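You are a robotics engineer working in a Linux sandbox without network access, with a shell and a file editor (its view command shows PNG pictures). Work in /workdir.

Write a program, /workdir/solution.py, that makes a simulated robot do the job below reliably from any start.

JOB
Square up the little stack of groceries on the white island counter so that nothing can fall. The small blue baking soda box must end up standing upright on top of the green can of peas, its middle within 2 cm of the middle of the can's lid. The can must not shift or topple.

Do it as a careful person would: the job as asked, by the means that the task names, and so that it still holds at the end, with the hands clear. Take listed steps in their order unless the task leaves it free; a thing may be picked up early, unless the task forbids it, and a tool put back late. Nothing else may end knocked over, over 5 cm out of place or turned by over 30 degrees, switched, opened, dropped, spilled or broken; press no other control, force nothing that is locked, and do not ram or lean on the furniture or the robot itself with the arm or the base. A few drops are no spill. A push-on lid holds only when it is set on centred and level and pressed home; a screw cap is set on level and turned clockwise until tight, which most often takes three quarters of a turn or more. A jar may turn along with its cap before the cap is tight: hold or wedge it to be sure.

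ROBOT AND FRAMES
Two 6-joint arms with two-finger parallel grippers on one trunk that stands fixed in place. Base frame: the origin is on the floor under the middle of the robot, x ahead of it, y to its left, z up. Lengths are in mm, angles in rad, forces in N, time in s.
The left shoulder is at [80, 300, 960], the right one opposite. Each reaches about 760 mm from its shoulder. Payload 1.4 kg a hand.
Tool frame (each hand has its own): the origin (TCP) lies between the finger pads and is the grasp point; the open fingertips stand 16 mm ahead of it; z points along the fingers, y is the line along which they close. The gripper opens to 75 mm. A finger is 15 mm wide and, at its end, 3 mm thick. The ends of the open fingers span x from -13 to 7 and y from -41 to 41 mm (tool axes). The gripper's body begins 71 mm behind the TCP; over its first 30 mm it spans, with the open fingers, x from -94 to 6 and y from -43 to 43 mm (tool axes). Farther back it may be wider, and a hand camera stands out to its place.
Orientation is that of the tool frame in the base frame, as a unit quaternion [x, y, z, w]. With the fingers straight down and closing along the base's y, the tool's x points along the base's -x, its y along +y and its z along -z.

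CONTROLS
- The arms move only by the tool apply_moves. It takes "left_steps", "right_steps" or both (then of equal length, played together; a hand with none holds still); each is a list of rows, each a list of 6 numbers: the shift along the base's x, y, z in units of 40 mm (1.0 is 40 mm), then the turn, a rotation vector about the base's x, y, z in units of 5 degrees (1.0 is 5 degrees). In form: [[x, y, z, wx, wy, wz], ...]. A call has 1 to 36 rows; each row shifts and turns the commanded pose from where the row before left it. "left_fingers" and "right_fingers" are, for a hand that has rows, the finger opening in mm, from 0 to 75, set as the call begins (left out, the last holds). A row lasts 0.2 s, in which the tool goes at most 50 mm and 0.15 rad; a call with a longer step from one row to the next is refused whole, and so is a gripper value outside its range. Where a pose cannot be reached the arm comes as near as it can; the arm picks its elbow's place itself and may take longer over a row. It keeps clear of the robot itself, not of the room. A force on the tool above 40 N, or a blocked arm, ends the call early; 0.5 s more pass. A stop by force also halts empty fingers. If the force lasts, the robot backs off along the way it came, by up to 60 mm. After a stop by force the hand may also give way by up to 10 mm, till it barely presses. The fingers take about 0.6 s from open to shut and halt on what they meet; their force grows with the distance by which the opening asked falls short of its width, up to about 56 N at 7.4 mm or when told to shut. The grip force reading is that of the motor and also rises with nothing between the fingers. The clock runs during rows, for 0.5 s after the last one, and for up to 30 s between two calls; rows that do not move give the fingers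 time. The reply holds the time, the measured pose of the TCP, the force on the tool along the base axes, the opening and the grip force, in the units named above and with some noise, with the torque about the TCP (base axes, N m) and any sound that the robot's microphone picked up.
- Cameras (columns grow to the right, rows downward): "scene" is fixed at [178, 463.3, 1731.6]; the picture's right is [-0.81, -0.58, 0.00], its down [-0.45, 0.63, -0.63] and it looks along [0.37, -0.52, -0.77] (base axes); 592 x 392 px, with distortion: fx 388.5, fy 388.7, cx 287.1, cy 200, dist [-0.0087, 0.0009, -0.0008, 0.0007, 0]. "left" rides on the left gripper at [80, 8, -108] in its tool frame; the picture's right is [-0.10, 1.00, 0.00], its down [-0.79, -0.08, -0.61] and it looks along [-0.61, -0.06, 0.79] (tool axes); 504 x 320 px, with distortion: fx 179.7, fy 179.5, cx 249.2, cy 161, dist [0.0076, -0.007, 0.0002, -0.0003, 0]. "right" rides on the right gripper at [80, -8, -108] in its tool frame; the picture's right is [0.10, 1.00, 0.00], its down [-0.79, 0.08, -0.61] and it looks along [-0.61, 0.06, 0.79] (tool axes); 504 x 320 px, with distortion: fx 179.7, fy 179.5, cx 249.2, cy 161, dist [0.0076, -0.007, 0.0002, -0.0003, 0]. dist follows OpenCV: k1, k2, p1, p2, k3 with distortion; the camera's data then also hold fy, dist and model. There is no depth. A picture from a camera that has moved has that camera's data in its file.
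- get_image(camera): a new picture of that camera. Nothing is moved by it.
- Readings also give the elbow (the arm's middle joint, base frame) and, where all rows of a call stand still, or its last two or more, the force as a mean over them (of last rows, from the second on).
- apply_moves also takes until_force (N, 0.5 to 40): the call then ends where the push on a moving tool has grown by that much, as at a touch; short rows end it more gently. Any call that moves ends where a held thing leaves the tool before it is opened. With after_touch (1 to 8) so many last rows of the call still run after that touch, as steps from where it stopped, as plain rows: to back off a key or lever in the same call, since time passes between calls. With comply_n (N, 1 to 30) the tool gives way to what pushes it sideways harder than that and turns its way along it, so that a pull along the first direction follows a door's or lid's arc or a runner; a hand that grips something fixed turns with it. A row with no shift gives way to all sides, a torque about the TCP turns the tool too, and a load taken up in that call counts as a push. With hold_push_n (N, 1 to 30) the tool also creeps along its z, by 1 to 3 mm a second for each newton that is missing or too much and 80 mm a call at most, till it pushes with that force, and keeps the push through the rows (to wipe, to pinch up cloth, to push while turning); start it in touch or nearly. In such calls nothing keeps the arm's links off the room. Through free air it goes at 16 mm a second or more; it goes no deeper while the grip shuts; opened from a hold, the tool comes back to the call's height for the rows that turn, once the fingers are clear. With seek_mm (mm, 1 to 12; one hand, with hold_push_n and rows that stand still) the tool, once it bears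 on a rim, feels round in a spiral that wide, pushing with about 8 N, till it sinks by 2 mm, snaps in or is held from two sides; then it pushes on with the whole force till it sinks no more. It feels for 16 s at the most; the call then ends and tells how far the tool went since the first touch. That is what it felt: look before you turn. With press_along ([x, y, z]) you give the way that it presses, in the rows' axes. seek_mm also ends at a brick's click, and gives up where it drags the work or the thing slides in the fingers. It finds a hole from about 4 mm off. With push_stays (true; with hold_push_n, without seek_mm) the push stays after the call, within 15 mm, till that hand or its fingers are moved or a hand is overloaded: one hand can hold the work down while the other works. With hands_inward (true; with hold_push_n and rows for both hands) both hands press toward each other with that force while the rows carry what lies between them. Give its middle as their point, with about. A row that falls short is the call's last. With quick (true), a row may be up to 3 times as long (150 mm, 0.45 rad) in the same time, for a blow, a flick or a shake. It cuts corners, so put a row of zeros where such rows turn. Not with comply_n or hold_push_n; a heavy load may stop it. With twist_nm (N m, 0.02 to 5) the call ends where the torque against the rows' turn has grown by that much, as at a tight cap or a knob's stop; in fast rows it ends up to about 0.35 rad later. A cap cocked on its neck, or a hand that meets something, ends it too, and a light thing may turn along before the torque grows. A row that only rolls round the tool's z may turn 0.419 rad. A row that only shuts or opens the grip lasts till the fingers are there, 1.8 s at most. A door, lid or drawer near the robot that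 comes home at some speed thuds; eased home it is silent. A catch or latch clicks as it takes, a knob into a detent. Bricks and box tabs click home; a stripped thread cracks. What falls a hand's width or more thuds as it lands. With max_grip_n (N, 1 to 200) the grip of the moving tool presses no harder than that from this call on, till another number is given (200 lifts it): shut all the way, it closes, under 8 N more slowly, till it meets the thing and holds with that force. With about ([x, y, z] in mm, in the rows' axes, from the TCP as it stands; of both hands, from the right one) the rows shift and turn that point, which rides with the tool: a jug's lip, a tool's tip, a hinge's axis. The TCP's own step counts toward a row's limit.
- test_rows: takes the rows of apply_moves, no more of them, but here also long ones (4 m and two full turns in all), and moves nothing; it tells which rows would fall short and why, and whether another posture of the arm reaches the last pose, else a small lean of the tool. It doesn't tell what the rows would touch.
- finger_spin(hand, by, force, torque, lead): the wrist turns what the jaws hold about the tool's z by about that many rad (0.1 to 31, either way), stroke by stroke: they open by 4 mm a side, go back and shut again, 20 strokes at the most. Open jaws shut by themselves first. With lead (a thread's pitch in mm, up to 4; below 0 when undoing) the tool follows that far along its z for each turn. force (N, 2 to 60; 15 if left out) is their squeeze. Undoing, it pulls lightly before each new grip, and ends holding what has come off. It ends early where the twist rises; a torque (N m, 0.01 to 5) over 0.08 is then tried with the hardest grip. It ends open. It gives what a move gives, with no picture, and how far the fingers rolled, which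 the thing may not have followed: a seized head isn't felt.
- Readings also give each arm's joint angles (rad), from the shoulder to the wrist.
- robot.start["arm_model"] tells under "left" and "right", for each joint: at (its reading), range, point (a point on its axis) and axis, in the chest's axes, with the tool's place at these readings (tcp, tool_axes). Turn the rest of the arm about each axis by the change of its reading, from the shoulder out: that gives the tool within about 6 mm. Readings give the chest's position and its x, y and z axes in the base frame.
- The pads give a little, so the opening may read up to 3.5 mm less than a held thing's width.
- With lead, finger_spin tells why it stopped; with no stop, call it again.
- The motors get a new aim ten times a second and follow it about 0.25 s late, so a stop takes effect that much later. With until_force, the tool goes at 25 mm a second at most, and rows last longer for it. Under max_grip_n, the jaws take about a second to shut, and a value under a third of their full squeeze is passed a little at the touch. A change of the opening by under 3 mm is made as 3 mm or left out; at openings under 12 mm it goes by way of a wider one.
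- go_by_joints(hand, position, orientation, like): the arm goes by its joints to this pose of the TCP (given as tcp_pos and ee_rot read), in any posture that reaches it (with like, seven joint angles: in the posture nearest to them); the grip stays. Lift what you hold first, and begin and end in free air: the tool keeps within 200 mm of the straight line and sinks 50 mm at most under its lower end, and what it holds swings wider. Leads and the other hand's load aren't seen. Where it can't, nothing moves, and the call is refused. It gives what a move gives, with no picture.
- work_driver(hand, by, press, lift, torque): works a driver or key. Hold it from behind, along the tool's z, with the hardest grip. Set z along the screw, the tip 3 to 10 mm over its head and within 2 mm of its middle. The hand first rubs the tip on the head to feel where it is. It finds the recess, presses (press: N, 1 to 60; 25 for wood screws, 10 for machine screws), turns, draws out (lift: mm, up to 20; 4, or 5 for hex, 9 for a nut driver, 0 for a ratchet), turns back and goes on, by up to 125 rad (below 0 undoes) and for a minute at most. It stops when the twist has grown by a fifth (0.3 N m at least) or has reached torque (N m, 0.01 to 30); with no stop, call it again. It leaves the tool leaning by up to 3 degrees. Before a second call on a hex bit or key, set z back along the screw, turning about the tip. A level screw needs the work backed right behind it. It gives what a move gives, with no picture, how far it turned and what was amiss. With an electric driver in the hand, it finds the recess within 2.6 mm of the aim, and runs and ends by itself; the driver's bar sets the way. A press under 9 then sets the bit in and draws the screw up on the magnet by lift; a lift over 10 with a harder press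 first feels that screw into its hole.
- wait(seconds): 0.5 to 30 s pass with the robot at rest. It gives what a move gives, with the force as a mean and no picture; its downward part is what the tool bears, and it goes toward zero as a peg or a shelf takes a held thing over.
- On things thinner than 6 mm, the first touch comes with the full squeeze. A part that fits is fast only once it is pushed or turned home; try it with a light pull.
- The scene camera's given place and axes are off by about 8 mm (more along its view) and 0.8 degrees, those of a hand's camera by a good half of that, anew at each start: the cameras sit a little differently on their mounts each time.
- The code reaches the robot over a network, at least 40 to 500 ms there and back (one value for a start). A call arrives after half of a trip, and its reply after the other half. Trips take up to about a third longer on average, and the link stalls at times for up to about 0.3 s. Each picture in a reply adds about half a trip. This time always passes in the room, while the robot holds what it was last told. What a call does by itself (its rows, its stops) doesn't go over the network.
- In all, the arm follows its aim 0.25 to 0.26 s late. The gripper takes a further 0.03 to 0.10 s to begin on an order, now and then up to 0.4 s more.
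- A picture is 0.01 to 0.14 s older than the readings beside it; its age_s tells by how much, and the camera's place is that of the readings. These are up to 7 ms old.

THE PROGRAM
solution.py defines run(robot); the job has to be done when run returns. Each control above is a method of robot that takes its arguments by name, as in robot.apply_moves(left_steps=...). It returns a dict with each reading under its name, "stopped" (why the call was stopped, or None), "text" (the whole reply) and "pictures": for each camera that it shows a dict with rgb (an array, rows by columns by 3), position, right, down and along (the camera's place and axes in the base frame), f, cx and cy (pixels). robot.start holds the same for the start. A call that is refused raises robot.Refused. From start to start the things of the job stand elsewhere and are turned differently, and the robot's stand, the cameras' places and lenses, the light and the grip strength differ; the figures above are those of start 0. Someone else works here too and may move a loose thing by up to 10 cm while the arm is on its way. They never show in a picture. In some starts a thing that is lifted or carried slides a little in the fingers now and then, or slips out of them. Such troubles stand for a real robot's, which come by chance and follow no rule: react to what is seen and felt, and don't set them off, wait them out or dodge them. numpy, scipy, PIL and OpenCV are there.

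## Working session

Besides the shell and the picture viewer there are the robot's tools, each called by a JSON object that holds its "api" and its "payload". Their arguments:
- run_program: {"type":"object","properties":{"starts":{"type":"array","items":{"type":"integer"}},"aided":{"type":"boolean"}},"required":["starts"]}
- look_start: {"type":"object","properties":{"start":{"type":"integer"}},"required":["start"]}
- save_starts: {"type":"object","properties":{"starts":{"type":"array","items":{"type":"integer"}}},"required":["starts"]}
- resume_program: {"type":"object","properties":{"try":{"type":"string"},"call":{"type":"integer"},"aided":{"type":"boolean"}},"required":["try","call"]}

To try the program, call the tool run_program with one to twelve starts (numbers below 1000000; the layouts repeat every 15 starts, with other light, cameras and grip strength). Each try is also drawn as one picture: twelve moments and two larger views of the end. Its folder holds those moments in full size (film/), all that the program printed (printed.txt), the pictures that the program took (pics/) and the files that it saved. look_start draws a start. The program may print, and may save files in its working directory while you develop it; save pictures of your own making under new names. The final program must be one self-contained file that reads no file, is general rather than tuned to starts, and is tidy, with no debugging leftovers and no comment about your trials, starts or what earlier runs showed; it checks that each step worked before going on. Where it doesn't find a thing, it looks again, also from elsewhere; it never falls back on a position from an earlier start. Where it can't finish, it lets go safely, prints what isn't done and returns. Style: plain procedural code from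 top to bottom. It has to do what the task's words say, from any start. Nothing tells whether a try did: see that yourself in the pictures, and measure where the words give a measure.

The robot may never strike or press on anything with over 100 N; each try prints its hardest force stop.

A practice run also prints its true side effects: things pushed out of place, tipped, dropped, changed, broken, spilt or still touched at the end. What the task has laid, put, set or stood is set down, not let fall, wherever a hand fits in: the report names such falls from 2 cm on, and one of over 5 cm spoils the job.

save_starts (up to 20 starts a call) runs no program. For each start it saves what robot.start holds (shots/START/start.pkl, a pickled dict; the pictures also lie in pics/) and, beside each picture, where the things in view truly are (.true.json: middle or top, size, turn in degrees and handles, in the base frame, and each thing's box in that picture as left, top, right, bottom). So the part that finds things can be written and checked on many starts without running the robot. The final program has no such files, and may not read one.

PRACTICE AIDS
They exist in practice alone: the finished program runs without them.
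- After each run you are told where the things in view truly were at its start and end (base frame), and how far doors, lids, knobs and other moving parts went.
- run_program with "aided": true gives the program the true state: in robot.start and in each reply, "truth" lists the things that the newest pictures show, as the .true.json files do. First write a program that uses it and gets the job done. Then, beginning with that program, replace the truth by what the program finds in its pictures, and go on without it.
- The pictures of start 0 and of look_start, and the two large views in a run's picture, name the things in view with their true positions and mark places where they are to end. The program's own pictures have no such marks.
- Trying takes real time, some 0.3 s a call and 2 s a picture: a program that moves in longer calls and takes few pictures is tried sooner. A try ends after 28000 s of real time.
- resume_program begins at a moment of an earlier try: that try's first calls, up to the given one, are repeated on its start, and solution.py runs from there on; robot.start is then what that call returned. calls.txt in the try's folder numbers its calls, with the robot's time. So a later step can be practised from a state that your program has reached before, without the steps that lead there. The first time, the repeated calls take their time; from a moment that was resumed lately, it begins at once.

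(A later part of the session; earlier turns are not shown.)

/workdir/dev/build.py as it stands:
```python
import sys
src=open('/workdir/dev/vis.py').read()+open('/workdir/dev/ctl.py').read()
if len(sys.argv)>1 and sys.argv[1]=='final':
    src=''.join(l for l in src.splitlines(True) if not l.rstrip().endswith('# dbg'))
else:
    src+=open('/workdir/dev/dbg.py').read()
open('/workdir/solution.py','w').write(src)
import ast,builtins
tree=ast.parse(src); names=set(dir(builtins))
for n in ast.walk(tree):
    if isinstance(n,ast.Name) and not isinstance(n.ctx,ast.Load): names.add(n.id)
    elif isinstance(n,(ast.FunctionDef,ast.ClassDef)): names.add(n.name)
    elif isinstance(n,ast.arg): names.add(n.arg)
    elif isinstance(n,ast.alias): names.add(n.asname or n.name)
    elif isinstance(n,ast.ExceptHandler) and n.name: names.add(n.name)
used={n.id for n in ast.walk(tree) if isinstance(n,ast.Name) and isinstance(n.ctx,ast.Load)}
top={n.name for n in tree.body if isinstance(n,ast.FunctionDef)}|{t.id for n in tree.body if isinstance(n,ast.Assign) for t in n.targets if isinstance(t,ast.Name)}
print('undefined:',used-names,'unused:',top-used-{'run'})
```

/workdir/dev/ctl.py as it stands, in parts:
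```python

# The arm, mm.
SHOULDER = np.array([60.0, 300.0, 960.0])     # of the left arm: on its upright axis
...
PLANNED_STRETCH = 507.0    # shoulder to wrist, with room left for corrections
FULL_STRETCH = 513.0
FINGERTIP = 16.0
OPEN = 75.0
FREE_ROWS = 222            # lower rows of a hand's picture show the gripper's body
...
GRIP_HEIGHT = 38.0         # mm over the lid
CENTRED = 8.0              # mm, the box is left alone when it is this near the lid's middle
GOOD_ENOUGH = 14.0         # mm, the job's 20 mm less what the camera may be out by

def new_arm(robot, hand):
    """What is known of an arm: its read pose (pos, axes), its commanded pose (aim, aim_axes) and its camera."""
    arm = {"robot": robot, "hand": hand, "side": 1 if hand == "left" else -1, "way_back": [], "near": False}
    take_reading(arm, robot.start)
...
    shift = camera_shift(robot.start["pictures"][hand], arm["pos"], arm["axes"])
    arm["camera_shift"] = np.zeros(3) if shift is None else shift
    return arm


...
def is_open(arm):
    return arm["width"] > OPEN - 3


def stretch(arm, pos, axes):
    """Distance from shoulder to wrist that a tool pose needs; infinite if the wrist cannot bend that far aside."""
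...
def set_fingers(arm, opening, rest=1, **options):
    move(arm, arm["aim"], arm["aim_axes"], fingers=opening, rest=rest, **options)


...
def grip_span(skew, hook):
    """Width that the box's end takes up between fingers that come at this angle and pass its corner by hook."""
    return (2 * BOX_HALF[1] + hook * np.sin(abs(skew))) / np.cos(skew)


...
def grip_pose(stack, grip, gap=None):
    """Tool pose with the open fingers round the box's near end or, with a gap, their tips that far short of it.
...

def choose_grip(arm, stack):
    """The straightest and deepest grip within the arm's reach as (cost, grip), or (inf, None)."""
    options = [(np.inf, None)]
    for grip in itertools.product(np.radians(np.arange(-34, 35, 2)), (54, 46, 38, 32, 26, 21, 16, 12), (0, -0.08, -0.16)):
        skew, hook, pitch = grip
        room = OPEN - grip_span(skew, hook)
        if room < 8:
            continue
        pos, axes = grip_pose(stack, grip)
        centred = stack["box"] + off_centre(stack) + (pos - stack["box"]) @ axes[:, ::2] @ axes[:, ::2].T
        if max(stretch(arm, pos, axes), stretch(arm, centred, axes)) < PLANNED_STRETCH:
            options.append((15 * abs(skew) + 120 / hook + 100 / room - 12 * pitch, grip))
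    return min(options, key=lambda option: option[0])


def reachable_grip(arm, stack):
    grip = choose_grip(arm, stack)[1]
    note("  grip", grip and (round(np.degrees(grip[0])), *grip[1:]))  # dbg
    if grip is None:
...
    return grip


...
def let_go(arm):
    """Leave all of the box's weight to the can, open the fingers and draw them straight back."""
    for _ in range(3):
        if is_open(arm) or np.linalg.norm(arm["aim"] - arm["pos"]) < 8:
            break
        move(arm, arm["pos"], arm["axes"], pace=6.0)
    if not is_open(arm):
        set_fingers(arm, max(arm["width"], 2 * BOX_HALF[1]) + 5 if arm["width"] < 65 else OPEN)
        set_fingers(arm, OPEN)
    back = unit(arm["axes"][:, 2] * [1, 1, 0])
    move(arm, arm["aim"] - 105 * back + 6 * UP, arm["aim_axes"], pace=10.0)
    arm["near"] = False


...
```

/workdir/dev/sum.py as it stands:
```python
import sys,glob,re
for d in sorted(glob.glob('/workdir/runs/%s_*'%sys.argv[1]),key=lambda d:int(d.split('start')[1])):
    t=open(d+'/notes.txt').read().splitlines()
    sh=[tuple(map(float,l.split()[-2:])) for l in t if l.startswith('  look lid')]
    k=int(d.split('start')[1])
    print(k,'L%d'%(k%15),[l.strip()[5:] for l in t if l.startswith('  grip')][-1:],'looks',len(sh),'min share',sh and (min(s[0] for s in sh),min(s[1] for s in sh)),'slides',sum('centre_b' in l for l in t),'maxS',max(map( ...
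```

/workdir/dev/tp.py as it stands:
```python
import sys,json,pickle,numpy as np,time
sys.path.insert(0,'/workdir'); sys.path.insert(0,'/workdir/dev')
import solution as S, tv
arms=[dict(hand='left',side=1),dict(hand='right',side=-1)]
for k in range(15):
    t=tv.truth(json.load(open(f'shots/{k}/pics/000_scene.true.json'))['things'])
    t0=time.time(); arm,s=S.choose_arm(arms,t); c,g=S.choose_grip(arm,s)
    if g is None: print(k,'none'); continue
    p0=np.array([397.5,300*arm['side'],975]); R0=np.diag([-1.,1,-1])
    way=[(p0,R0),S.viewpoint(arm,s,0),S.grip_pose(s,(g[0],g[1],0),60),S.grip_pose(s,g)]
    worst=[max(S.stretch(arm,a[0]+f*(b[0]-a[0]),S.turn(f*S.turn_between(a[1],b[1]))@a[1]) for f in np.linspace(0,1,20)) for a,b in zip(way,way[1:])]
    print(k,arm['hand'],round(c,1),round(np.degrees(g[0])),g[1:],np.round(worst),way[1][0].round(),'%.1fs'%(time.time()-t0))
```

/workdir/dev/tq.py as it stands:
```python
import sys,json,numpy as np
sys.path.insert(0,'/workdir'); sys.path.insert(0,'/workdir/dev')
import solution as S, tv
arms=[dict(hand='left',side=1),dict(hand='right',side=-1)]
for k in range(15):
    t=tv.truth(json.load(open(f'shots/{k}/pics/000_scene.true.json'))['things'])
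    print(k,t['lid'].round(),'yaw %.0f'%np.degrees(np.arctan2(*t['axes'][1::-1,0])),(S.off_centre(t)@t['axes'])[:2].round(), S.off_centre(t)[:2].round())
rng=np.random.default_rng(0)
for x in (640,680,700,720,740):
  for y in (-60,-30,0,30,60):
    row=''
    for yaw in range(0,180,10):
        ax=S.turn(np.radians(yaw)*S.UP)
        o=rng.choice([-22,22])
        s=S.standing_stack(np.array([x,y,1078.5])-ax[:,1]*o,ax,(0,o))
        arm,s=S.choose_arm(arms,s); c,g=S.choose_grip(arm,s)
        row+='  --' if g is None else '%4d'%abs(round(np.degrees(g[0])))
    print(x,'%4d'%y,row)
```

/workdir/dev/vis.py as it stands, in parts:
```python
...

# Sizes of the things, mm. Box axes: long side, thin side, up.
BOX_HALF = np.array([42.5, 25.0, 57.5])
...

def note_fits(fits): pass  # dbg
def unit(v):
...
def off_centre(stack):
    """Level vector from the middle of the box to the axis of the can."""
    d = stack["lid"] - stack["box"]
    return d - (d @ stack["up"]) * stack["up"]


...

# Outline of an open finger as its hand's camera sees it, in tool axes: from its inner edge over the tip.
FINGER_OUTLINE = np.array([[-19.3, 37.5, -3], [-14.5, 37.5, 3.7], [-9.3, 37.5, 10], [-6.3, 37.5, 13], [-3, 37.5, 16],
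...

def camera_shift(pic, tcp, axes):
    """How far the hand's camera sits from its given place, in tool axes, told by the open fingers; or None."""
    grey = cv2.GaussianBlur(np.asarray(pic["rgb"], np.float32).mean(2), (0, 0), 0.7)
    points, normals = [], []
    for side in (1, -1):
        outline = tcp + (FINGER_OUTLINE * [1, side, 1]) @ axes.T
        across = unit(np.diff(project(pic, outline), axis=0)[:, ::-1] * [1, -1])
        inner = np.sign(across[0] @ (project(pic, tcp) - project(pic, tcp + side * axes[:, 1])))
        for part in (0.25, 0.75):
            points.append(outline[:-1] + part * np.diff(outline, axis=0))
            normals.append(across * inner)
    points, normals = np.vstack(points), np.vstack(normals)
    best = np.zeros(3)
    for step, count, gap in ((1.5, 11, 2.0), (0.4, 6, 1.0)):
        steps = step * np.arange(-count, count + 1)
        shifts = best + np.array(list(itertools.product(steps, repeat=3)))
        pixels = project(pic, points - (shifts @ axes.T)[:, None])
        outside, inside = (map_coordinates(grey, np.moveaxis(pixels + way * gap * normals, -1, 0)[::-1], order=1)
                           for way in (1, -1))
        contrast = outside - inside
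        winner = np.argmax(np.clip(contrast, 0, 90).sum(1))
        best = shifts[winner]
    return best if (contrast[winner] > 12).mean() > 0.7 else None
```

```bash
cd /workdir; python dev/sum.py 016; grep "centre_b\|grip\|close_on\|look" runs/016_start115/notes.txt | cut -c1-170 | sed -n 5,40p; echo;  grep "centre_b\|grip\|close_on\|look" runs/016_start133/notes.txt | cut -c1-170 | sed -n 5,40p
```

```text
113 L8 ['(0, 46, 0)'] looks 9 min share (0.61, 0.87) slides 4 maxS 509 []
115 L10 ['(2, 38, -0.08)'] looks 19 min share (0.76, 0.92) slides 8 maxS 513 []
116 L11 ['(24, 16, -0.16)'] looks 9 min share (0.59, 0.58) slides 4 maxS 508 []
118 L13 ['(10, 26, 0)'] looks 9 min share (0.68, 0.89) slides 4 maxS 509 []
121 L1 ['(0, 32, -0.08)'] looks 9 min share (0.78, 0.62) slides 4 maxS 510 []
130 L10 ['(4, 38, -0.08)'] looks 20 min share (0.74, 0.86) slides 9 maxS 513 []
131 L11 ['(24, 16, -0.16)'] looks 10 min share (0.65, 0.58) slides 5 maxS 506 []
133 L13 ['(6, 26, -0.08)'] looks 8 min share (0.81, 0.9) slides 3 maxS 511 []
146 L11 ['(24, 21, -0.16)'] looks 9 min share (0.58, 0.61) slides 4 maxS 509 []
161 L11 ['(24, 16, -0.16)'] looks 9 min share (0.68, 0.57) slides 4 maxS 511 ['WEAK 0.54 0.47']
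176 L11 ['(24, 16, -0.16)'] looks 10 min share (0.63, 0.59) slides 5 maxS 509 []
191 L11 ['(24, 16, -0.16)'] looks 9 min share (0.73, 0.62) slides 4 maxS 509 []
  look lid [ 692.   -40.7 1036.9] box in tool [-13.9  -1.8  84.3] rot [ 5.9  0.8 -1.1] up [-1.3  1.2] off [-6.4 21.9] gap -0.1 tilt [0. 0.] 0.89 0.93
  grip (4, 32, -0.08)
  look lid [ 691.8  -40.7 1036.8] box in tool [-6.  -1.8 26.6] rot [ 3.9  5.2 -0.8] up [-1.2  1.1] off [-6.1 22.1] gap 0.0 tilt [-0.  0.] 0.80 0.95
square_u/close_on 19.1 [ 665.1  -27.5 1085.6] lag [ 7.8 -0.5  2. ] [-0.3  0.6 -0.6] S495 Fz -1.7 w 62.2 0.0   
close_on/set_fing 21.6 [ 664.9  -28.4 1085.9] lag [8.  0.1 1.2] [-0.4  0.5 -0.3] S495 Fz 1.3 w 50.3 35.3   
  look lid [ 691.9  -40.7 1036.8] box in tool [-5.3 -0.7 24.9] rot [ 2.6  5.5 -0.4] up [-1.2  0.7] off [-5.2 20.6] gap 0.0 tilt [-0.  0.] 0.80 0.96
square_u/centre_b 24.3 [ 666.3  -28.4 1087.7] lag [-34.6  -1.2   1.9] [-0.1 -4.   4.9] S499 Fz -5.5 w 50.3 34.7   
  look lid [ 692.1  -39.7 1038.9] box in tool [-5.4 -0.6 24.8] rot [2.2 5.6 0.1] up [-1.3  1.2] off [-6.7 19.9] gap -0.5 tilt [-0.7  0.4] 0.79 0.98
square_u/centre_b 26.9 [ 681.6  -20.  1088.4] lag [-34.3   1.6  -1.4] [-0.2 -3.7  5. ] S511 Fz -5.9 w 50.3 34.6   
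  look lid [ 695.5  -37.  1039.3] box in tool [-5.3 -0.7 24.7] rot [2.3 5.4 0.1] up [-1.4  1.2] off [-5.   6.8] gap -0.2 tilt [-0.3  0.3] 0.79 0.98
square_u/centre_b 29.8 [ 681.   -21.3 1086.3] lag [ 0.3  1.  -1.1] [-0.3  0.2  0.6] S509 Fz -0.8 w 50.0 34.2   
  look lid [ 692.3  -38.5 1038.1] box in tool [  1.2  -6.4 126.1] rot [2.1 4.1 0.5] up [-1.7  1.6] off [-5.8  6.2] gap -0.1 tilt [0. 0.] 0.90 0.96
  grip (2, 32, -0.08)
  look lid [ 690.5  -41.6 1037.1] box in tool [-5.3 -1.3 87.2] rot [ 1.7  5.2 -0.3] up [-1.6  1.3] off [-4.6  5.8] gap -0.0 tilt [0. 0.] 0.91 0.95
  grip (4, 32, 0)
  look lid [ 693.4  -41.3 1037.1] box in tool [-14.4   2.5  26.1] rot [ 3.2  0.7 -0.4] up [-1.2  1.1] off [-4.5  5.7] gap 0.1 tilt [-0.  0.] 0.77 0.95
square_u/close_on 47.1 [ 682.1  -23.3 1080.2] lag [ 5.8  0.8 -0.9] [-0.2  0.7 -0.5] S511 Fz -1.7 w 62.2 0.1   
close_on/set_fing 49.6 [ 681.9  -23.5 1080.6] lag [ 6.2  1.1 -1. ] [-0.4  0.8 -0.1] S511 Fz 2.9 w 50.3 34.2   
  look lid [ 696.   -40.7 1037.7] box in tool [-13.5  -0.1  24.3] rot [ 1.4  1.3 -0.2] up [-1.3  0.8] off [-3.8  6. ] gap 0.0 tilt [-0.  0.] 0.82 0.96
square_u/centre_b 52.2 [ 683.1  -24.4 1087. ] lag [-30.9  -0.4  -0.6] [-0.2 -3.3  4.1] S513 Fz -5.1 w 50.3 33.4   
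  look lid [ 698.1  -41.5 1040.2] box in tool [-9.8 -0.8 24.1] rot [ 1.7  2.1 -0.6] up [-1.3  1. ] off [-3.6  7.7] gap 0.4 tilt [-0.4  0.4] 0.85 0.94
square_u/centre_b 55.1 [ 682.8  -24.6 1081.6] lag [ 1.   0.3 -0.1] [-0.3  0.4  0.2] S513 Fz 2.7 w 50.0 32.4   
  look lid [ 693.   -38.2 1038.3] box in tool [-17.1  -8.2 122.2] rot [ 1.9 -0.3  0.9] up [-1.8  1.5] off [-5.7  6.8] gap -0.1 tilt [0. 0.] 0.89 0.94
  grip (0, 32, -0.08)
  look lid [ 690.7  -40.7 1037.3] box in tool [-11.7  -2.7  87.3] rot [ 0.4  4.6 -0.4] up [-1.4  1.5] off [-5.   7.7] gap -0.0 tilt [ 0. -0.] 0.87 0.94
  grip (2, 38, -0.08)
  look lid [ 691.8  -40.8 1037. ] box in tool [-6.4  1.4 22. ] rot [ 1.1  5.5 -0.7] up [-1.2  1.2] off [-4.2  7.2] gap 0.0 tilt [-0.  0.] 0.79 0.97
square_u/close_on 71.7 [ 679.9  -27.2 1086. ] lag [ 7.   0.6 -0.4] [-0.3  0.7 -0.7] S507 Fz -0.6 w 60.3 0.1   
close_on/set_fing 74.2 [ 679.7  -27.3 1087.4] lag [ 8.4  0.8 -0.6] [-0.3  0.5 -0.5] S507 Fz 0.0 w 50.0 35.4   
  look lid [ 693.1  -40.1 1036.6] box in tool [-4.2  0.2 20.1] rot [ 0.6  5.5 -0.5] up [-1.3  1.1] off [-4.2  6.9] gap -0.0 tilt [0. 0.] 0.76 0.99
square_u/centre_b 76.8 [ 680.6  -27.3 1089.7] lag [-34.6  -1.    2. ] [-0.  -3.8  4.7] S510 Fz -3.5 w 50.0 35.2   
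  look lid [ 693.7  -39.9 1039.3] box in tool [-4.2  0.2 20. ] rot [ 0.5  5.9 -0.2] up [-1.5  1.3] off [-4.6  6.6] gap -0.4 tilt [-0.6  0.2] 0.80 0.99
square_u/centre_b 78.8 [ 684.2  -24.9 1090.5] lag [-34.2   1.6  -1.5] [-0.1 -3.5  4.4] S512 Fz -3.0 w 50.0 34.7   
  look lid [ 696.6  -37.4 1039.7] box in tool [-4.  -0.2 20.1] rot [ 0.8  6.1 -0.2] up [-1.6  1.3] off [-5.2  6.4] gap -0.2 tilt [-0.5  0.5] 0.81 0.99
square_u/centre_b 81.7 [ 683.7  -27.1 1087.5] lag [-0.1  1.3 -1.9] [-0.2  0.   0.5] S512 Fz 0.7 w 50.0 34.8   
  look lid [ 692.1  -38.5 1038.3] box in tool [  0.2  -9.  120.2] rot [1.3 4.4 0.4] up [-1.8  1.6] off [-5.7  6.4] gap -0.1 tilt [0. 0.] 0.89 0.96

  look lid [ 676.   -62.1 1034. ] box in tool [-12.2  -5.4  87.5] rot [ 8.7  3.7 -0.7] up [-4.3 -0.1] off [-6.3 21.5] gap -0.0 tilt [0. 0.] 0.94 0.96
  grip (6, 26, -0.08)
  look lid [ 674.   -62.4 1034. ] box in tool [-8.1 -4.1 30. ] rot [ 5.8  4.4 -0.7] up [-4.1  0.5] off [-6.5 21.8] gap 0.0 tilt [-0.  0.] 0.87 0.98
square_u/close_on 18.7 [ 646.1  -43.4 1079.9] lag [ 6.5 -0.   1.7] [-0.1  0.4 -0.1] S494 Fz -1.3 w 63.0 0.0   
close_on/set_fing 21.2 [ 645.5  -43.8 1080. ] lag [6.6 0.7 1.4] [-0.4  0.4 -0.3] S494 Fz 1.4 w 50.8 38.6   
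  look lid [ 674.1  -62.4 1034.2] box in tool [-7.2 -1.5 29.3] rot [ 3.5  4.8 -0.5] up [-4.3  0.2] off [-5.5 20.7] gap -0.0 tilt [-0.  0.] 0.83 0.97
square_u/centre_b 23.8 [ 645.3  -43.4 1081.6] lag [-32.6   2.6   2.8] [-0.2 -3.3  4.8] S496 Fz -4.1 w 50.8 37.3   
  look lid [ 674.7  -61.4 1036. ] box in tool [-7.2 -1.  29.1] rot [ 3.4  4.9 -0.2] up [-4.2  0.4] off [-5.8 21.2] gap -0.2 tilt [-0.3  0.5] 0.81 0.99
square_u/centre_b 26.4 [ 662.4  -36.4 1081.5] lag [-34.    5.7   0.5] [-0.4 -3.4  4.9] S511 Fz -5.4 w 50.8 36.8   
  look lid [ 676.3  -59.4 1035. ] box in tool [-7.8 -1.6 29.3] rot [ 3.4  5.  -0.3] up [-4.4  0.4] off [-4.4  5.5] gap 0.1 tilt [-0.5  0.2] 0.83 0.99
square_u/centre_b 29.2 [ 661.2  -37.2 1080.1] lag [ 0.2  1.4 -0.5] [ 0.   0.4 -0.1] S507 Fz 1.2 w 50.7 36.8   
  look lid [ 680.5  -60.  1034.1] box in tool [ -0.7   0.2 133.5] rot [3.  4.5 0.4] up [-4.4  0.1] off [-4.3  4.8] gap -0.0 tilt [ 0. -0.] 0.92 0.99
```

```bash
cd /workdir; python - <<'E'
p='dev/ctl.py'; s=open(p).read()
old=s[s.index('def choose_grip'):s.index('def reachable_grip')]
new='''def choose_grip(arm, stack):
    """The straightest and deepest grip within the arm's reach as (cost, grip), or (inf, None)."""
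    shift = off_centre(stack)
    goal = stack["box"] + shift * (1 + ARM_LAG / max(np.linalg.norm(shift), 1.0))
    options = [(np.inf, None)]
    for grip in itertools.product(np.radians(np.arange(-34, 35, 2)), (54, 46, 38, 32, 26, 21, 16, 12), (0, -0.08, -0.16)):
        skew, hook, pitch = grip
        room = OPEN - grip_span(skew, hook)
        if room < 8:
            continue
        pos, axes = grip_pose(stack, grip)
        centred = goal + (pos - stack["box"]) @ axes[:, ::2] @ axes[:, ::2].T
        if max(stretch(arm, pos, axes), stretch(arm, centred, axes)) < PLANNED_STRETCH:
            options.append((15 * abs(skew) + 120 / hook + 100 / room - 12 * pitch, grip))
    return min(options, key=lambda option: option[0])


'''
s=s.replace(old,new)
s=s.replace('''FULL_STRETCH = 513.0
''','''FULL_STRETCH = 513.0
ARM_LAG = 12.0             # by which the command has to lead a box that slides
''')
s=s.replace('CENTRED = 8.0 ','CENTRED = 10.0')
open(p,'w').write(s)
E
python dev/build.py; python dev/tp.py; python dev/tq.py | tail -25
```

```text
undefined: set() unused: set()
0 left 6.2 0 (54, 0) [442. 369. 468.] [ 539.   96. 1094.] 0.1s
1 left 8.6 0 (26, 0) [476. 476. 507.] [ 594.   57. 1094.] 0.1s
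2 left 6.2 0 (54, 0) [442. 423. 464.] [ 555.  170. 1094.] 0.1s
3 right 6.2 0 (54, 0) [442. 359. 459.] [ 512.  -63. 1094.] 0.1s
4 left 6.2 0 (54, 0) [442. 331. 421.] [ 489.  106. 1094.] 0.1s
5 left 6.2 0 (54, 0) [442. 446. 499.] [ 452.  -68. 1094.] 0.1s
6 right 6.2 0 (54, 0) [442. 407. 497.] [ 576. -103. 1094.] 0.1s
7 right 6.2 0 (54, 0) [442. 394. 501.] [ 537.  -16. 1094.] 0.1s
8 left 6.2 0 (54, 0) [442. 405. 499.] [ 571.   85. 1094.] 0.1s
9 left 6.2 0 (54, 0) [442. 378. 481.] [ 531.   47. 1094.] 0.1s
10 left 12.5 8 (26, -0.08) [460. 460. 484.] [ 596.  123. 1094.] 0.1s
11 left 19.9 18 (16, -0.16) [480. 480. 506.] [ 634.  163. 1094.] 0.1s
12 left 6.2 0 (54, 0) [442. 346. 422.] [ 510.  153. 1094.] 0.1s
13 left 13.3 10 (26, -0.08) [447. 447. 483.] [ 573.  113. 1094.] 0.1s
14 right 6.2 0 (54, 0) [442. 390. 467.] [ 556. -139. 1094.] 0.1s
640  -60    0   0   0   0   0   0   0   0   0   8   2   0   0   0   0   0   0   0
640  -30    0   0   0   0   0   0   0   0   0   6   0   0   0   0   0   0   0   0
640    0    0   0   0   0   0   0   0   0   0  10   0   0   0   0   0   0   0   0
640   30    0   0   0   0   0   0   0   0   0   6   0   0   0   0   0   0   0   0
640   60    0   0   0   0   0   0   0   0   2   8   0   0   0   0   0   0   0   0
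680  -60    0   0   0   0   0   0   0   0   6  20  12   4   0   0   0   0   0   0
680  -30    0   0   0   0   0   0   0   0  12  16  14   0   0   0   0   0   0   0
680    0    0   0   0   0   0   0   0   0  12  22  10   0   0   0   0   0   0   0
680   30    0   0   0   0   0   0   0   0  14  20   8   0   0   0   0   0   0   0
680   60    0   0   0   0   0   0   0   2  12  20  10   0   0   0   0   0   0   0
700  -60    0   0   0   0   0   0   0   4  12  26  24  10   0   0   0   0   0   0
700  -30    0   0   0   0   0   0   0   6  12  26  20   6   0   0   0   0   0   0
700    0    0   0   0   0   0   0   0   4  18  28  14   4   0   0   0   0   0   0
700   30    0   0   0   0   0   0   0   6  16  22  16   6   0   0   0   0   0   0
700   60    0   0   0   0   0   0   0  10  24  26  16   4   0   0   0   0   0   0
720  -60    0   0   0   0   0   0   0  12  22  26  26  20   4   0   0   0   0   0
720  -30    0   0   0   0   0   0   2  12  24  28  28  18   4   0   0   0   0   0
720    0    0   0   0   0   0   0   2  14  26  30  18  14   0   0   0   0   0   0
720   30    0   0   0   0   0   0   4  10  28  28  24  12   2   0   0   0   0   0
720   60    0   0   0   0   0   0   4  20  26  --  18  12   0   0   0   0   0   0
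740  -60    0   0   0   0   0   0   6  18  22  --  --  24  20   2   2   0   0   0
740  -30    0   0   0   0   0   0  10  20  24  --  --  26  10   0   0   0   0   0
740    0    0   0   0   0   0   2  12  16  26  --  --  16  12   2   0   0   0   0
740   30    0   0   0   0   0   0  10  20  --  --  32  16  10   0   0   0   0   0
740   60    0   0   0   0   2   4  10  --  --  --  22  14   8   0   0   0   0   0
```

```bash
cd /workdir; python - <<'E'
v=open('dev/vis.py').read(); c=open('dev/ctl.py').read()
consts=c[c.index('# The arm, mm.'):c.index('def new_arm')].rstrip()+'\n'
c='\n\n'+c[c.index('def new_arm'):]
fo=v[v.index('# Outline of an open finger'):v.index('def camera_shift')]
v=v.replace(fo,'')
head=v[:v.index('# Sizes of the things')]
body=v[v.index('def note_fits'):]
consts='''# The things, mm. Box axes: long side, thin side, up.
BOX_HALF = np.array([42.5, 25.0, 57.5])
BOX_CORNERS = np.array(list(itertools.product((-1, 1), repeat=3))) * BOX_HALF
BOX_BAND = 6.0             # white band along the top and foot of the broad faces
BOX_PANELS = [(-5.8, 50.0, 20.8), (-50.0, -29.8, 19.7)]    # white panels on the ends: foot, top, half width
CAN_RADIUS = 37.5
CAN_HEIGHT = 111.0
LABEL_TOP = 11.8           # the green label begins this far under the lid
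LABEL_FOOT = 102.0         # and ends this far under it
COUNTER_HEIGHT = 910.0
UP = np.array([0.0, 0.0, 1.0])

# The pictures.
COLOUR_BLEED = 0.35        # px by which the blue spreads over the box's edge
FREE_ROWS = 222            # lower rows of a hand's picture show the gripper's body
DIRECTIONS = np.array([[np.cos(a), np.sin(a)] for a in np.radians(np.arange(0, 360, 12))]).T

# The arm, mm.
SHOULDER = np.array([60.0, 300.0, 960.0])    # of the left arm, on its upright axis
WRIST_IN_TOOL = np.array([-43.5, 0.0, -166.5])
WRIST_LINK = 73.8
PLANNED_STRETCH = 507.0    # shoulder to wrist, with room left for corrections
FULL_STRETCH = 513.0
ARM_LAG = 12.0             # by which the command has to lead a box that slides
JOINT_STIFFNESS = np.array([80e3, 80e3, 80e3, 80e3, 10e3, 10e3, 10e3])    # N mm / rad
FINGERTIP = 16.0
OPEN = 75.0
'''+fo.rstrip()+'''

# The job.
GRIP_FORCE = 40.0          # N
SUPPORT = 3.2              # N, the share of the box's weight that the hand bears while it shifts the box
GRIP_HEIGHT = 38.0         # mm over the lid
CENTRED = 10.0             # mm, the box is left alone when it is this near the lid's middle
GOOD_ENOUGH = 14.0         # mm, the job's 20 mm less what the camera may be out by


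'''
v=head+consts+body
c=c.replace('''        set_fingers(arm, max(arm["width"], 2 * BOX_HALF[1]) + 5 if arm["width"] < 65 else OPEN)
        set_fingers(arm, OPEN)
''','''        set_fingers(arm, min(max(arm["width"], 2 * BOX_HALF[1]) + 5, OPEN))
        set_fingers(arm, OPEN)
    if not is_open(arm):
        raise RuntimeError("the fingers did not open")
''')
open('dev/vis.py','w').write(v); open('dev/ctl.py','w').write(c)
E
python dev/build.py final; wc -l solution.py; grep -n "dbg\|note\|open(" solution.py | grep -v is_open; awk 'length>120{print FILENAME": "FNR": "length}' solution.py; python -m pyflakes solution.py 2>/dev/null; sed -n 1,62p solution.py; sed -n '/^def new_arm/,$p' solution.py
```

```text
undefined: set() unused: set()
763 solution.py
solution.py: 99: 122
solution.py: 100: 123
solution.py: 219: 122
solution.py: 226: 125
solution.py: 249: 123
solution.py: 462: 125
solution.py: 567: 122
"""Centre the baking soda box on the can of peas.

The stack is found by fitting the outlines of box and can to their colours, first in the fixed camera's picture,
then in those of a hand. That hand comes in level, grips the box by its near end, takes most of its weight and
eases it to the middle of the lid while watching both. It then lets go, draws back and measures the result.
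A step that does not work out raises RuntimeError; the hand then withdraws and the job is begun afresh.
"""
import itertools

import cv2
import numpy as np
from scipy.ndimage import gaussian_filter1d, map_coordinates
from scipy.optimize import least_squares
from scipy.spatial.transform import Rotation

# The things, mm. Box axes: long side, thin side, up.
BOX_HALF = np.array([42.5, 25.0, 57.5])
BOX_CORNERS = np.array(list(itertools.product((-1, 1), repeat=3))) * BOX_HALF
BOX_BAND = 6.0             # white band along the top and foot of the broad faces
BOX_PANELS = [(-5.8, 50.0, 20.8), (-50.0, -29.8, 19.7)]    # white panels on the ends: foot, top, half width
CAN_RADIUS = 37.5
CAN_HEIGHT = 111.0
LABEL_TOP = 11.8           # the green label begins this far under the lid
LABEL_FOOT = 102.0         # and ends this far under it
COUNTER_HEIGHT = 910.0
UP = np.array([0.0, 0.0, 1.0])

# The pictures.
COLOUR_BLEED = 0.35        # px by which the blue spreads over the box's edge
FREE_ROWS = 222            # lower rows of a hand's picture show the gripper's body
DIRECTIONS = np.array([[np.cos(a), np.sin(a)] for a in np.radians(np.arange(0, 360, 12))]).T

# The arm, mm.
SHOULDER = np.array([60.0, 300.0, 960.0])    # of the left arm, on its upright axis
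WRIST_IN_TOOL = np.array([-43.5, 0.0, -166.5])
WRIST_LINK = 73.8
PLANNED_STRETCH = 507.0    # shoulder to wrist, with room left for corrections
FULL_STRETCH = 513.0
ARM_LAG = 12.0             # by which the command has to lead a box that slides
JOINT_STIFFNESS = np.array([80e3, 80e3, 80e3, 80e3, 10e3, 10e3, 10e3])    # N mm / rad
FINGERTIP = 16.0
OPEN = 75.0
# Outline of an open finger as its hand's camera sees it, in tool axes: from its inner edge over the tip.
FINGER_OUTLINE = np.array([[-19.3, 37.5, -3], [-14.5, 37.5, 3.7], [-9.3, 37.5, 10], [-6.3, 37.5, 13], [-3, 37.5, 16],
                           [1.5, 37.5, 16], [5.5, 37.7, 16], [6, 40.5, 15.5], [6, 41.5, 10], [6, 42.5, 3],
                           [6, 44, -4], [6, 45.5, -10], [6, 50, -21]])

# The job.
GRIP_FORCE = 40.0          # N
SUPPORT = 3.2              # N, the share of the box's weight that the hand bears while it shifts the box
GRIP_HEIGHT = 38.0         # mm over the lid
CENTRED = 10.0             # mm, the box is left alone when it is this near the lid's middle
GOOD_ENOUGH = 14.0         # mm, the job's 20 mm less what the camera may be out by


def unit(v):
    return v / np.linalg.norm(v, axis=-1, keepdims=True)


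def turn(rotvec):
    return Rotation.from_rotvec(rotvec).as_matrix()

def new_arm(robot, hand):
    """What is known of an arm: its read pose (pos, axes), its commanded pose (aim, aim_axes) and its camera."""
    arm = {"robot": robot, "hand": hand, "side": 1 if hand == "left" else -1, "way_back": [], "near": False}
    take_reading(arm, robot.start)
    arm["aim"], arm["aim_axes"] = arm["rest"] = arm["pos"], arm["axes"]
    shift = camera_shift(robot.start["pictures"][hand], arm["pos"], arm["axes"])
    arm["camera_shift"] = np.zeros(3) if shift is None else shift
    return arm


def take_reading(arm, reply):
    hand = arm["hand"]
    arm["pos"] = np.array(reply[hand + "_tcp_pos"], float)
    arm["axes"] = Rotation.from_quat(reply[hand + "_ee_rot"]).as_matrix()
    arm["width"] = reply[hand + "_width"]
    arm["angles"] = reply[hand + "_joint angles"]


def is_open(arm):
    return arm["width"] > OPEN - 3


def stretch(arm, pos, axes):
    """Distance from shoulder to wrist that a tool pose needs; infinite if the wrist cannot bend that far aside."""
    wrist = pos + axes @ WRIST_IN_TOOL - SHOULDER * [1, arm["side"], 1]
    radius = np.linalg.norm(wrist[:2])
    link = np.array([axes[:2, 2] @ wrist[:2] / radius, axes[2, 2]])
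    if np.linalg.norm(link) < 0.12:
        return np.inf
    return np.linalg.norm([radius - 20.0, wrist[2]] - WRIST_LINK * unit(link))


def sag(arm, point):
    """Shift and turn by which the tool gives way, through its soft joints, to 1 N hanging at this point."""
    start = arm["robot"].start
    model = start["arm_model"][arm["hand"]]
    rotation, origin = np.array(start["chest axes"], float).T, np.array(start["chest position"], float)
    shift, rotvec = np.zeros(3), np.zeros(3)
    for pivot, axis, at, angle, stiffness in zip(model["point"], model["axis"], model["at"], arm["angles"], JOINT_STIFFNESS):
        pivot, axis = origin + rotation @ pivot, rotation @ axis
        give = -np.cross(axis, point - pivot)[2] / stiffness
        shift += give * np.cross(axis, arm["pos"] - pivot)
        rotvec += give * axis
        step = turn(axis * (angle - at))
        rotation, origin = step @ rotation, pivot + step @ (origin - pivot)
    return shift, rotvec


def move(arm, pos, axes, pace=25.0, fingers=None, rest=1, **options):
    """Shift the commanded pose along a straight line, by at most pace mm a row."""
    shift, rotation = pos - arm["aim"], turn_between(arm["aim_axes"], axes)
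    count = int(np.ceil(max(1.0, np.linalg.norm(shift) / pace, np.linalg.norm(rotation) / (0.005 * pace))))
    count = min(count, 36 - rest)
    row = [*(shift / 40 / count), *(np.degrees(rotation) / 5 / count)]
    options[arm["hand"] + "_steps"] = [row] * count + [[0.0] * 6] * rest
    if fingers is not None:
        options[arm["hand"] + "_fingers"] = fingers
    reply = arm["robot"].apply_moves(**options)
    take_reading(arm, reply)
    arm["aim"], arm["aim_axes"] = pos, axes
    astray = np.linalg.norm(pos - arm["pos"]) > 25 or np.linalg.norm(turn_between(arm["axes"], axes)) > 0.09
    if reply["stopped"] or (astray and is_open(arm)):
        arm["aim"], arm["aim_axes"] = arm["pos"], arm["axes"]
        raise RuntimeError(reply["stopped"] or "the hand did not get to its place")


def set_fingers(arm, opening, rest=1, **options):
    move(arm, arm["aim"], arm["aim_axes"], fingers=opening, rest=rest, **options)


def settle(arm, pos, across, along):
    """Correct the command until the TCP is this near pos, across and along the fingers.

    The joints' friction leaves the tool short of its aim. The height is left as it is: its error changes
    sign whenever the arm turns back, so a correction would only add to it.
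    """
    for _ in range(5):
        error = (pos - arm["pos"]) @ arm["axes"]
        error *= np.abs(error) > [np.inf, across, along]
        aim = arm["aim"] + arm["axes"] @ error
        if not error.any() or stretch(arm, aim, arm["aim_axes"]) > FULL_STRETCH:
            break
        move(arm, aim, arm["aim_axes"], pace=8.0)


def hand_picture(arm):
    reply = arm["robot"].get_image(camera=arm["hand"])
    pic = dict(reply["pictures"][arm["hand"]], free_rows=FREE_ROWS)
    pic["position"] = np.asarray(pic["position"]) + arm["axes"] @ arm["camera_shift"]
    return pic


def look(arm, finder, *hints):
    """The stack as this finder gets it from the hand's camera."""
    for _ in range(2):
        stack = finder(hand_picture(arm), *hints)
        if stack is not None:
            return stack
    raise RuntimeError("the stack was not seen clearly")


def look_again(arm, stack):
    """A closer look at a stack that should not have moved."""
    seen = look(arm, find_from_hand, stack)
    if np.linalg.norm(seen["box"] - stack["box"]) > 25:
        raise RuntimeError("the stack is not where it was")
    return seen


def tool_axes(frame, pitch):
    """Fingers along the frame's x, pitched down by this angle, closing along its y, with the camera underneath."""
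    return (frame @ turn([0, pitch, 0]))[:, ::-1] * [-1, 1, 1]


def grip_span(skew, hook):
    """Width that the box's end takes up between fingers that come at this angle and pass its corner by hook."""
    return (2 * BOX_HALF[1] + hook * np.sin(abs(skew))) / np.cos(skew)


def corner_lead(skew):
    """How far short of the box's middle lies the corner that the outer finger has to pass."""
    return BOX_HALF[0] * np.cos(skew) - BOX_HALF[1] * np.sin(abs(skew))


def grip_pose(stack, grip, gap=None):
    """Tool pose with the open fingers round the box's near end or, with a gap, their tips that far short of it.

    A grip is (skew, hook, pitch). Where the arm cannot reach in line with the box, the fingers come in skew
    and turn the box into line as they close; pitching them up gains some more reach.
    """
    skew, hook, pitch = grip
    frame = stack["axes"] @ turn(skew * UP)
    corner = BOX_HALF[0] * np.sin(abs(skew)) + BOX_HALF[1] * np.cos(skew)
    tips = hook - corner_lead(skew) if gap is None else -BOX_HALF[0] - gap
    offset = [tips - FINGERTIP, np.sign(skew) * (corner - grip_span(skew, hook) / 2), GRIP_HEIGHT - BOX_HALF[2]]
    return stack["box"] + frame @ offset, tool_axes(frame, pitch)


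def choose_grip(arm, stack):
    """The straightest and deepest grip within the arm's reach as (cost, grip), or (inf, None)."""
    shift = off_centre(stack)
    goal = stack["box"] + shift * (1 + ARM_LAG / max(np.linalg.norm(shift), 1.0))
    options = [(np.inf, None)]
    for grip in itertools.product(np.radians(np.arange(-34, 35, 2)), (54, 46, 38, 32, 26, 21, 16, 12), (0, -0.08, -0.16)):
        skew, hook, pitch = grip
        room = OPEN - grip_span(skew, hook)
        if room < 8:
            continue
        pos, axes = grip_pose(stack, grip)
        centred = goal + (pos - stack["box"]) @ axes[:, ::2] @ axes[:, ::2].T
        if max(stretch(arm, pos, axes), stretch(arm, centred, axes)) < PLANNED_STRETCH:
            options.append((15 * abs(skew) + 120 / hook + 100 / room - 12 * pitch, grip))
    return min(options, key=lambda option: option[0])


def reachable_grip(arm, stack):
    grip = choose_grip(arm, stack)[1]
    if grip is None:
        raise RuntimeError("the box is out of reach")
    return grip


def bearing(arm, point):
    """Direction of a point from the arm's shoulder, about the upright."""
    x, y, _ = point - SHOULDER * [1, arm["side"], 1]
    return np.arctan2(y, x)


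def choose_arm(arms, stack):
    """The arm with the best grip, and the stack with the box's long axis pointing away from that arm."""
    ends = [dict(stack, axes=stack["axes"] * [way, way, 1]) for way in (1, -1)]
    options = [(arm, end) for arm in arms for end in ends
               if end["axes"][:, 0] @ turn(bearing(arm, end["box"]) * UP)[:, 0] >= 0]
    return min(options, key=lambda option: choose_grip(*option)[0])


def viewpoint(arm, stack, swing):
    """A pose well short of the box's end from which the hand's camera sees the whole stack."""
    easy = bearing(arm, stack["box"])
    yaw = np.arctan2(stack["axes"][1, 0], stack["axes"][0, 0])
    frame = turn((easy + np.clip(yaw - easy + swing, -0.6, 0.6)) * UP)
    return stack["box"] + frame @ [-190, 0, 15], tool_axes(frame, 0.26)


def go_out(arm, pos, axes):
    """Move from the rest pose, over the counter's edge, to a pose in free air, and keep the way back."""
    rest_pos, rest_axes = arm["rest"]
    arm["way_back"] = [arm["rest"]]
    for pose in ((rest_pos + 90 * UP, rest_axes), (pos, axes)):
        move(arm, *pose)
        arm["way_back"].append(pose)


def find_stack(robot, arms):
    """The stack as the fixed camera sees it or, failing that, as a raised hand sees it."""
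    for _ in range(2):
        reply = robot.get_image(camera="scene")
        stack = find_from_afar(reply["pictures"]["scene"], 7.0, 0.008)
        if stack is not None:
            return stack
    for arm in arms:
        go_out(arm, np.array([460.0, 170.0 * arm["side"], 1200.0]), tool_axes(turn(-0.6 * arm["side"] * UP), 0.6))
        stack = find_from_afar(hand_picture(arm), 25.0, 0.05)
        withdraw(arm)
        if stack is not None:
            return stack
    raise RuntimeError("the box was not found standing on the can")


def line_up(arm, stack, swing):
    """Bring the hand in front of the box's end, looking at every stage, and give the stack as the hand sees it."""
    go_out(arm, *viewpoint(arm, stack, swing))
    stack = look(arm, find_from_hand, stack)
    skew, hook, _ = reachable_grip(arm, stack)
    arm["near"] = True
    move(arm, *grip_pose(stack, (skew, hook, 0), 60), pace=20.0)
    return look_again(arm, stack)


def reach_round_box(arm, stack):
    """Slide the open fingers round the box's end."""
    pos, axes = grip_pose(stack, reachable_grip(arm, stack), 25)
    move(arm, pos, axes, pace=15.0)
    settle(arm, pos, 3.0, 8.0)
    stack = look_again(arm, stack)
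    grip = reachable_grip(arm, stack)
    pos, axes = grip_pose(stack, grip, 15)
    move(arm, pos, axes, pace=8.0)
    settle(arm, pos, 2.0, 8.0)
    pos, axes = grip_pose(stack, grip)
    move(arm, arm["aim"] + (pos - arm["pos"]) @ axes[:, 2] * axes[:, 2], axes, pace=8.0)
    stack = look(arm, follow, stack, False)
    settle(arm, grip_pose(stack, grip)[0], 2.5, 3.0)
    return stack, grip


def close_on_box(arm, stack, grip):
    """Shut the fingers on the box. The hand leans toward the can, so that the box is not nudged off it."""
    skew, hook, _ = grip
    up = stack["up"]
    left = unit(arm["axes"][:, 1] - (arm["axes"][:, 1] @ up) * up)
    ahead = np.cross(left, up)
    creep = BOX_HALF[0] - corner_lead(skew)
    lean = np.clip(off_centre(stack) @ left, -1.5 - creep / 2, 1.5 + creep / 2)
    aim = arm["aim"] + ((stack["box"] - arm["pos"]) @ left + lean) * left
    if stretch(arm, aim, arm["aim_axes"]) > FULL_STRETCH:
        aim = arm["aim"]
    move(arm, aim, arm["aim_axes"], pace=3.0, fingers=min(OPEN, grip_span(skew, hook) + 10))
    set_fingers(arm, 0, rest=6, max_grip_n=GRIP_FORCE)
    check_hold(arm)
    box = stack["box"] + (arm["pos"] - stack["box"]) @ left * left + 0.7 * creep * ahead
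    return look(arm, follow, dict(stack, box=box, axes=np.column_stack([ahead, left, up])), False)


def check_hold(arm):
    if abs(arm["width"] - 2 * BOX_HALF[1]) > 7:
        raise RuntimeError("the box is not held squarely in the fingers")


def centre_box(arm, stack):
    """Bear most of the box's weight, so that it cannot drag the can along, and ease it to the middle of the lid."""
    pos, axes = arm["pos"], arm["axes"]
    box_in_tool, axes_in_tool = (stack["box"] - pos) @ axes, axes.T @ stack["axes"]
    shift, rotvec = sag(arm, stack["box"])
    move(arm, pos - SUPPORT * shift, turn(-SUPPORT * rotvec) @ axes, pace=8.0)
    for _ in range(6):
        check_hold(arm)
        if arm["pos"][2] > pos[2] + 15:
            raise RuntimeError("the box slid in the fingers")
        guess = dict(stack, box=arm["pos"] + arm["axes"] @ box_in_tool, axes=arm["axes"] @ axes_in_tool)
        stack = look(arm, follow, guess, True)
        aim = arm["aim"] + off_centre(stack)
        if np.linalg.norm(off_centre(stack)) < 4 or stretch(arm, aim, arm["aim_axes"]) > FULL_STRETCH:
            break
        move(arm, aim, arm["aim_axes"], pace=4.0)
    move(arm, np.append(arm["pos"][:2], pos[2]), axes, pace=6.0)
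    return stack


def let_go(arm):
    """Leave all of the box's weight to the can, open the fingers and draw them straight back."""
    for _ in range(3):
        if is_open(arm) or np.linalg.norm(arm["aim"] - arm["pos"]) < 8:
            break
        move(arm, arm["pos"], arm["axes"], pace=6.0)
    if not is_open(arm):
        set_fingers(arm, min(max(arm["width"], 2 * BOX_HALF[1]) + 5, OPEN))
        set_fingers(arm, OPEN)
    if not is_open(arm):
        raise RuntimeError("the fingers did not open")
    back = unit(arm["axes"][:, 2] * [1, 1, 0])
    move(arm, arm["aim"] - 105 * back + 6 * UP, arm["aim_axes"], pace=10.0)
    arm["near"] = False


def withdraw(arm):
    """Let go of whatever is held and take the hand back the way it came."""
    if arm["near"]:
        let_go(arm)
    while arm["way_back"]:
        move(arm, *arm["way_back"].pop())


def square_up(arm, stack, swing):
    """Centre the box on the can; gives how far off the middle it is seen to stand afterwards."""
    stack = line_up(arm, stack, swing)
    for _ in range(3):
        if np.linalg.norm(off_centre(stack)) <= CENTRED:
            break
        arm["near"] = True
        stack, grip = reach_round_box(arm, stack)
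        stack = close_on_box(arm, stack, grip)
        stack = centre_box(arm, stack)
        let_go(arm)
        stack = look_again(arm, standing_stack(stack["box"], stack["axes"], can_offset(stack)))
    return np.linalg.norm(off_centre(stack))


def run(robot):
    arms = [new_arm(robot, "left"), new_arm(robot, "right")]
    for swing in (0.0, 0.3, -0.3, 0.0, 0.5):
        try:
            for arm in arms:
                withdraw(arm)
            arm, stack = choose_arm(arms, find_stack(robot, arms))
            distance = square_up(arm, stack, swing)
            withdraw(arm)
            if distance <= GOOD_ENOUGH:
                print("Done: the box stands on the can, %.0f mm from the middle of its lid." % distance)
                return
            trouble = "the box stands %.0f mm from the middle of the lid" % distance
        except (RuntimeError, ValueError, robot.Refused) as setback:
            trouble = setback
        print("Setback: %s." % trouble)
    try:
        for arm in arms:
            withdraw(arm)
    except (RuntimeError, ValueError, robot.Refused) as setback:
        print("The hand could not be drawn back: %s." % setback)
    print("Not done: the box was not seen to stand centred on the can.")
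```

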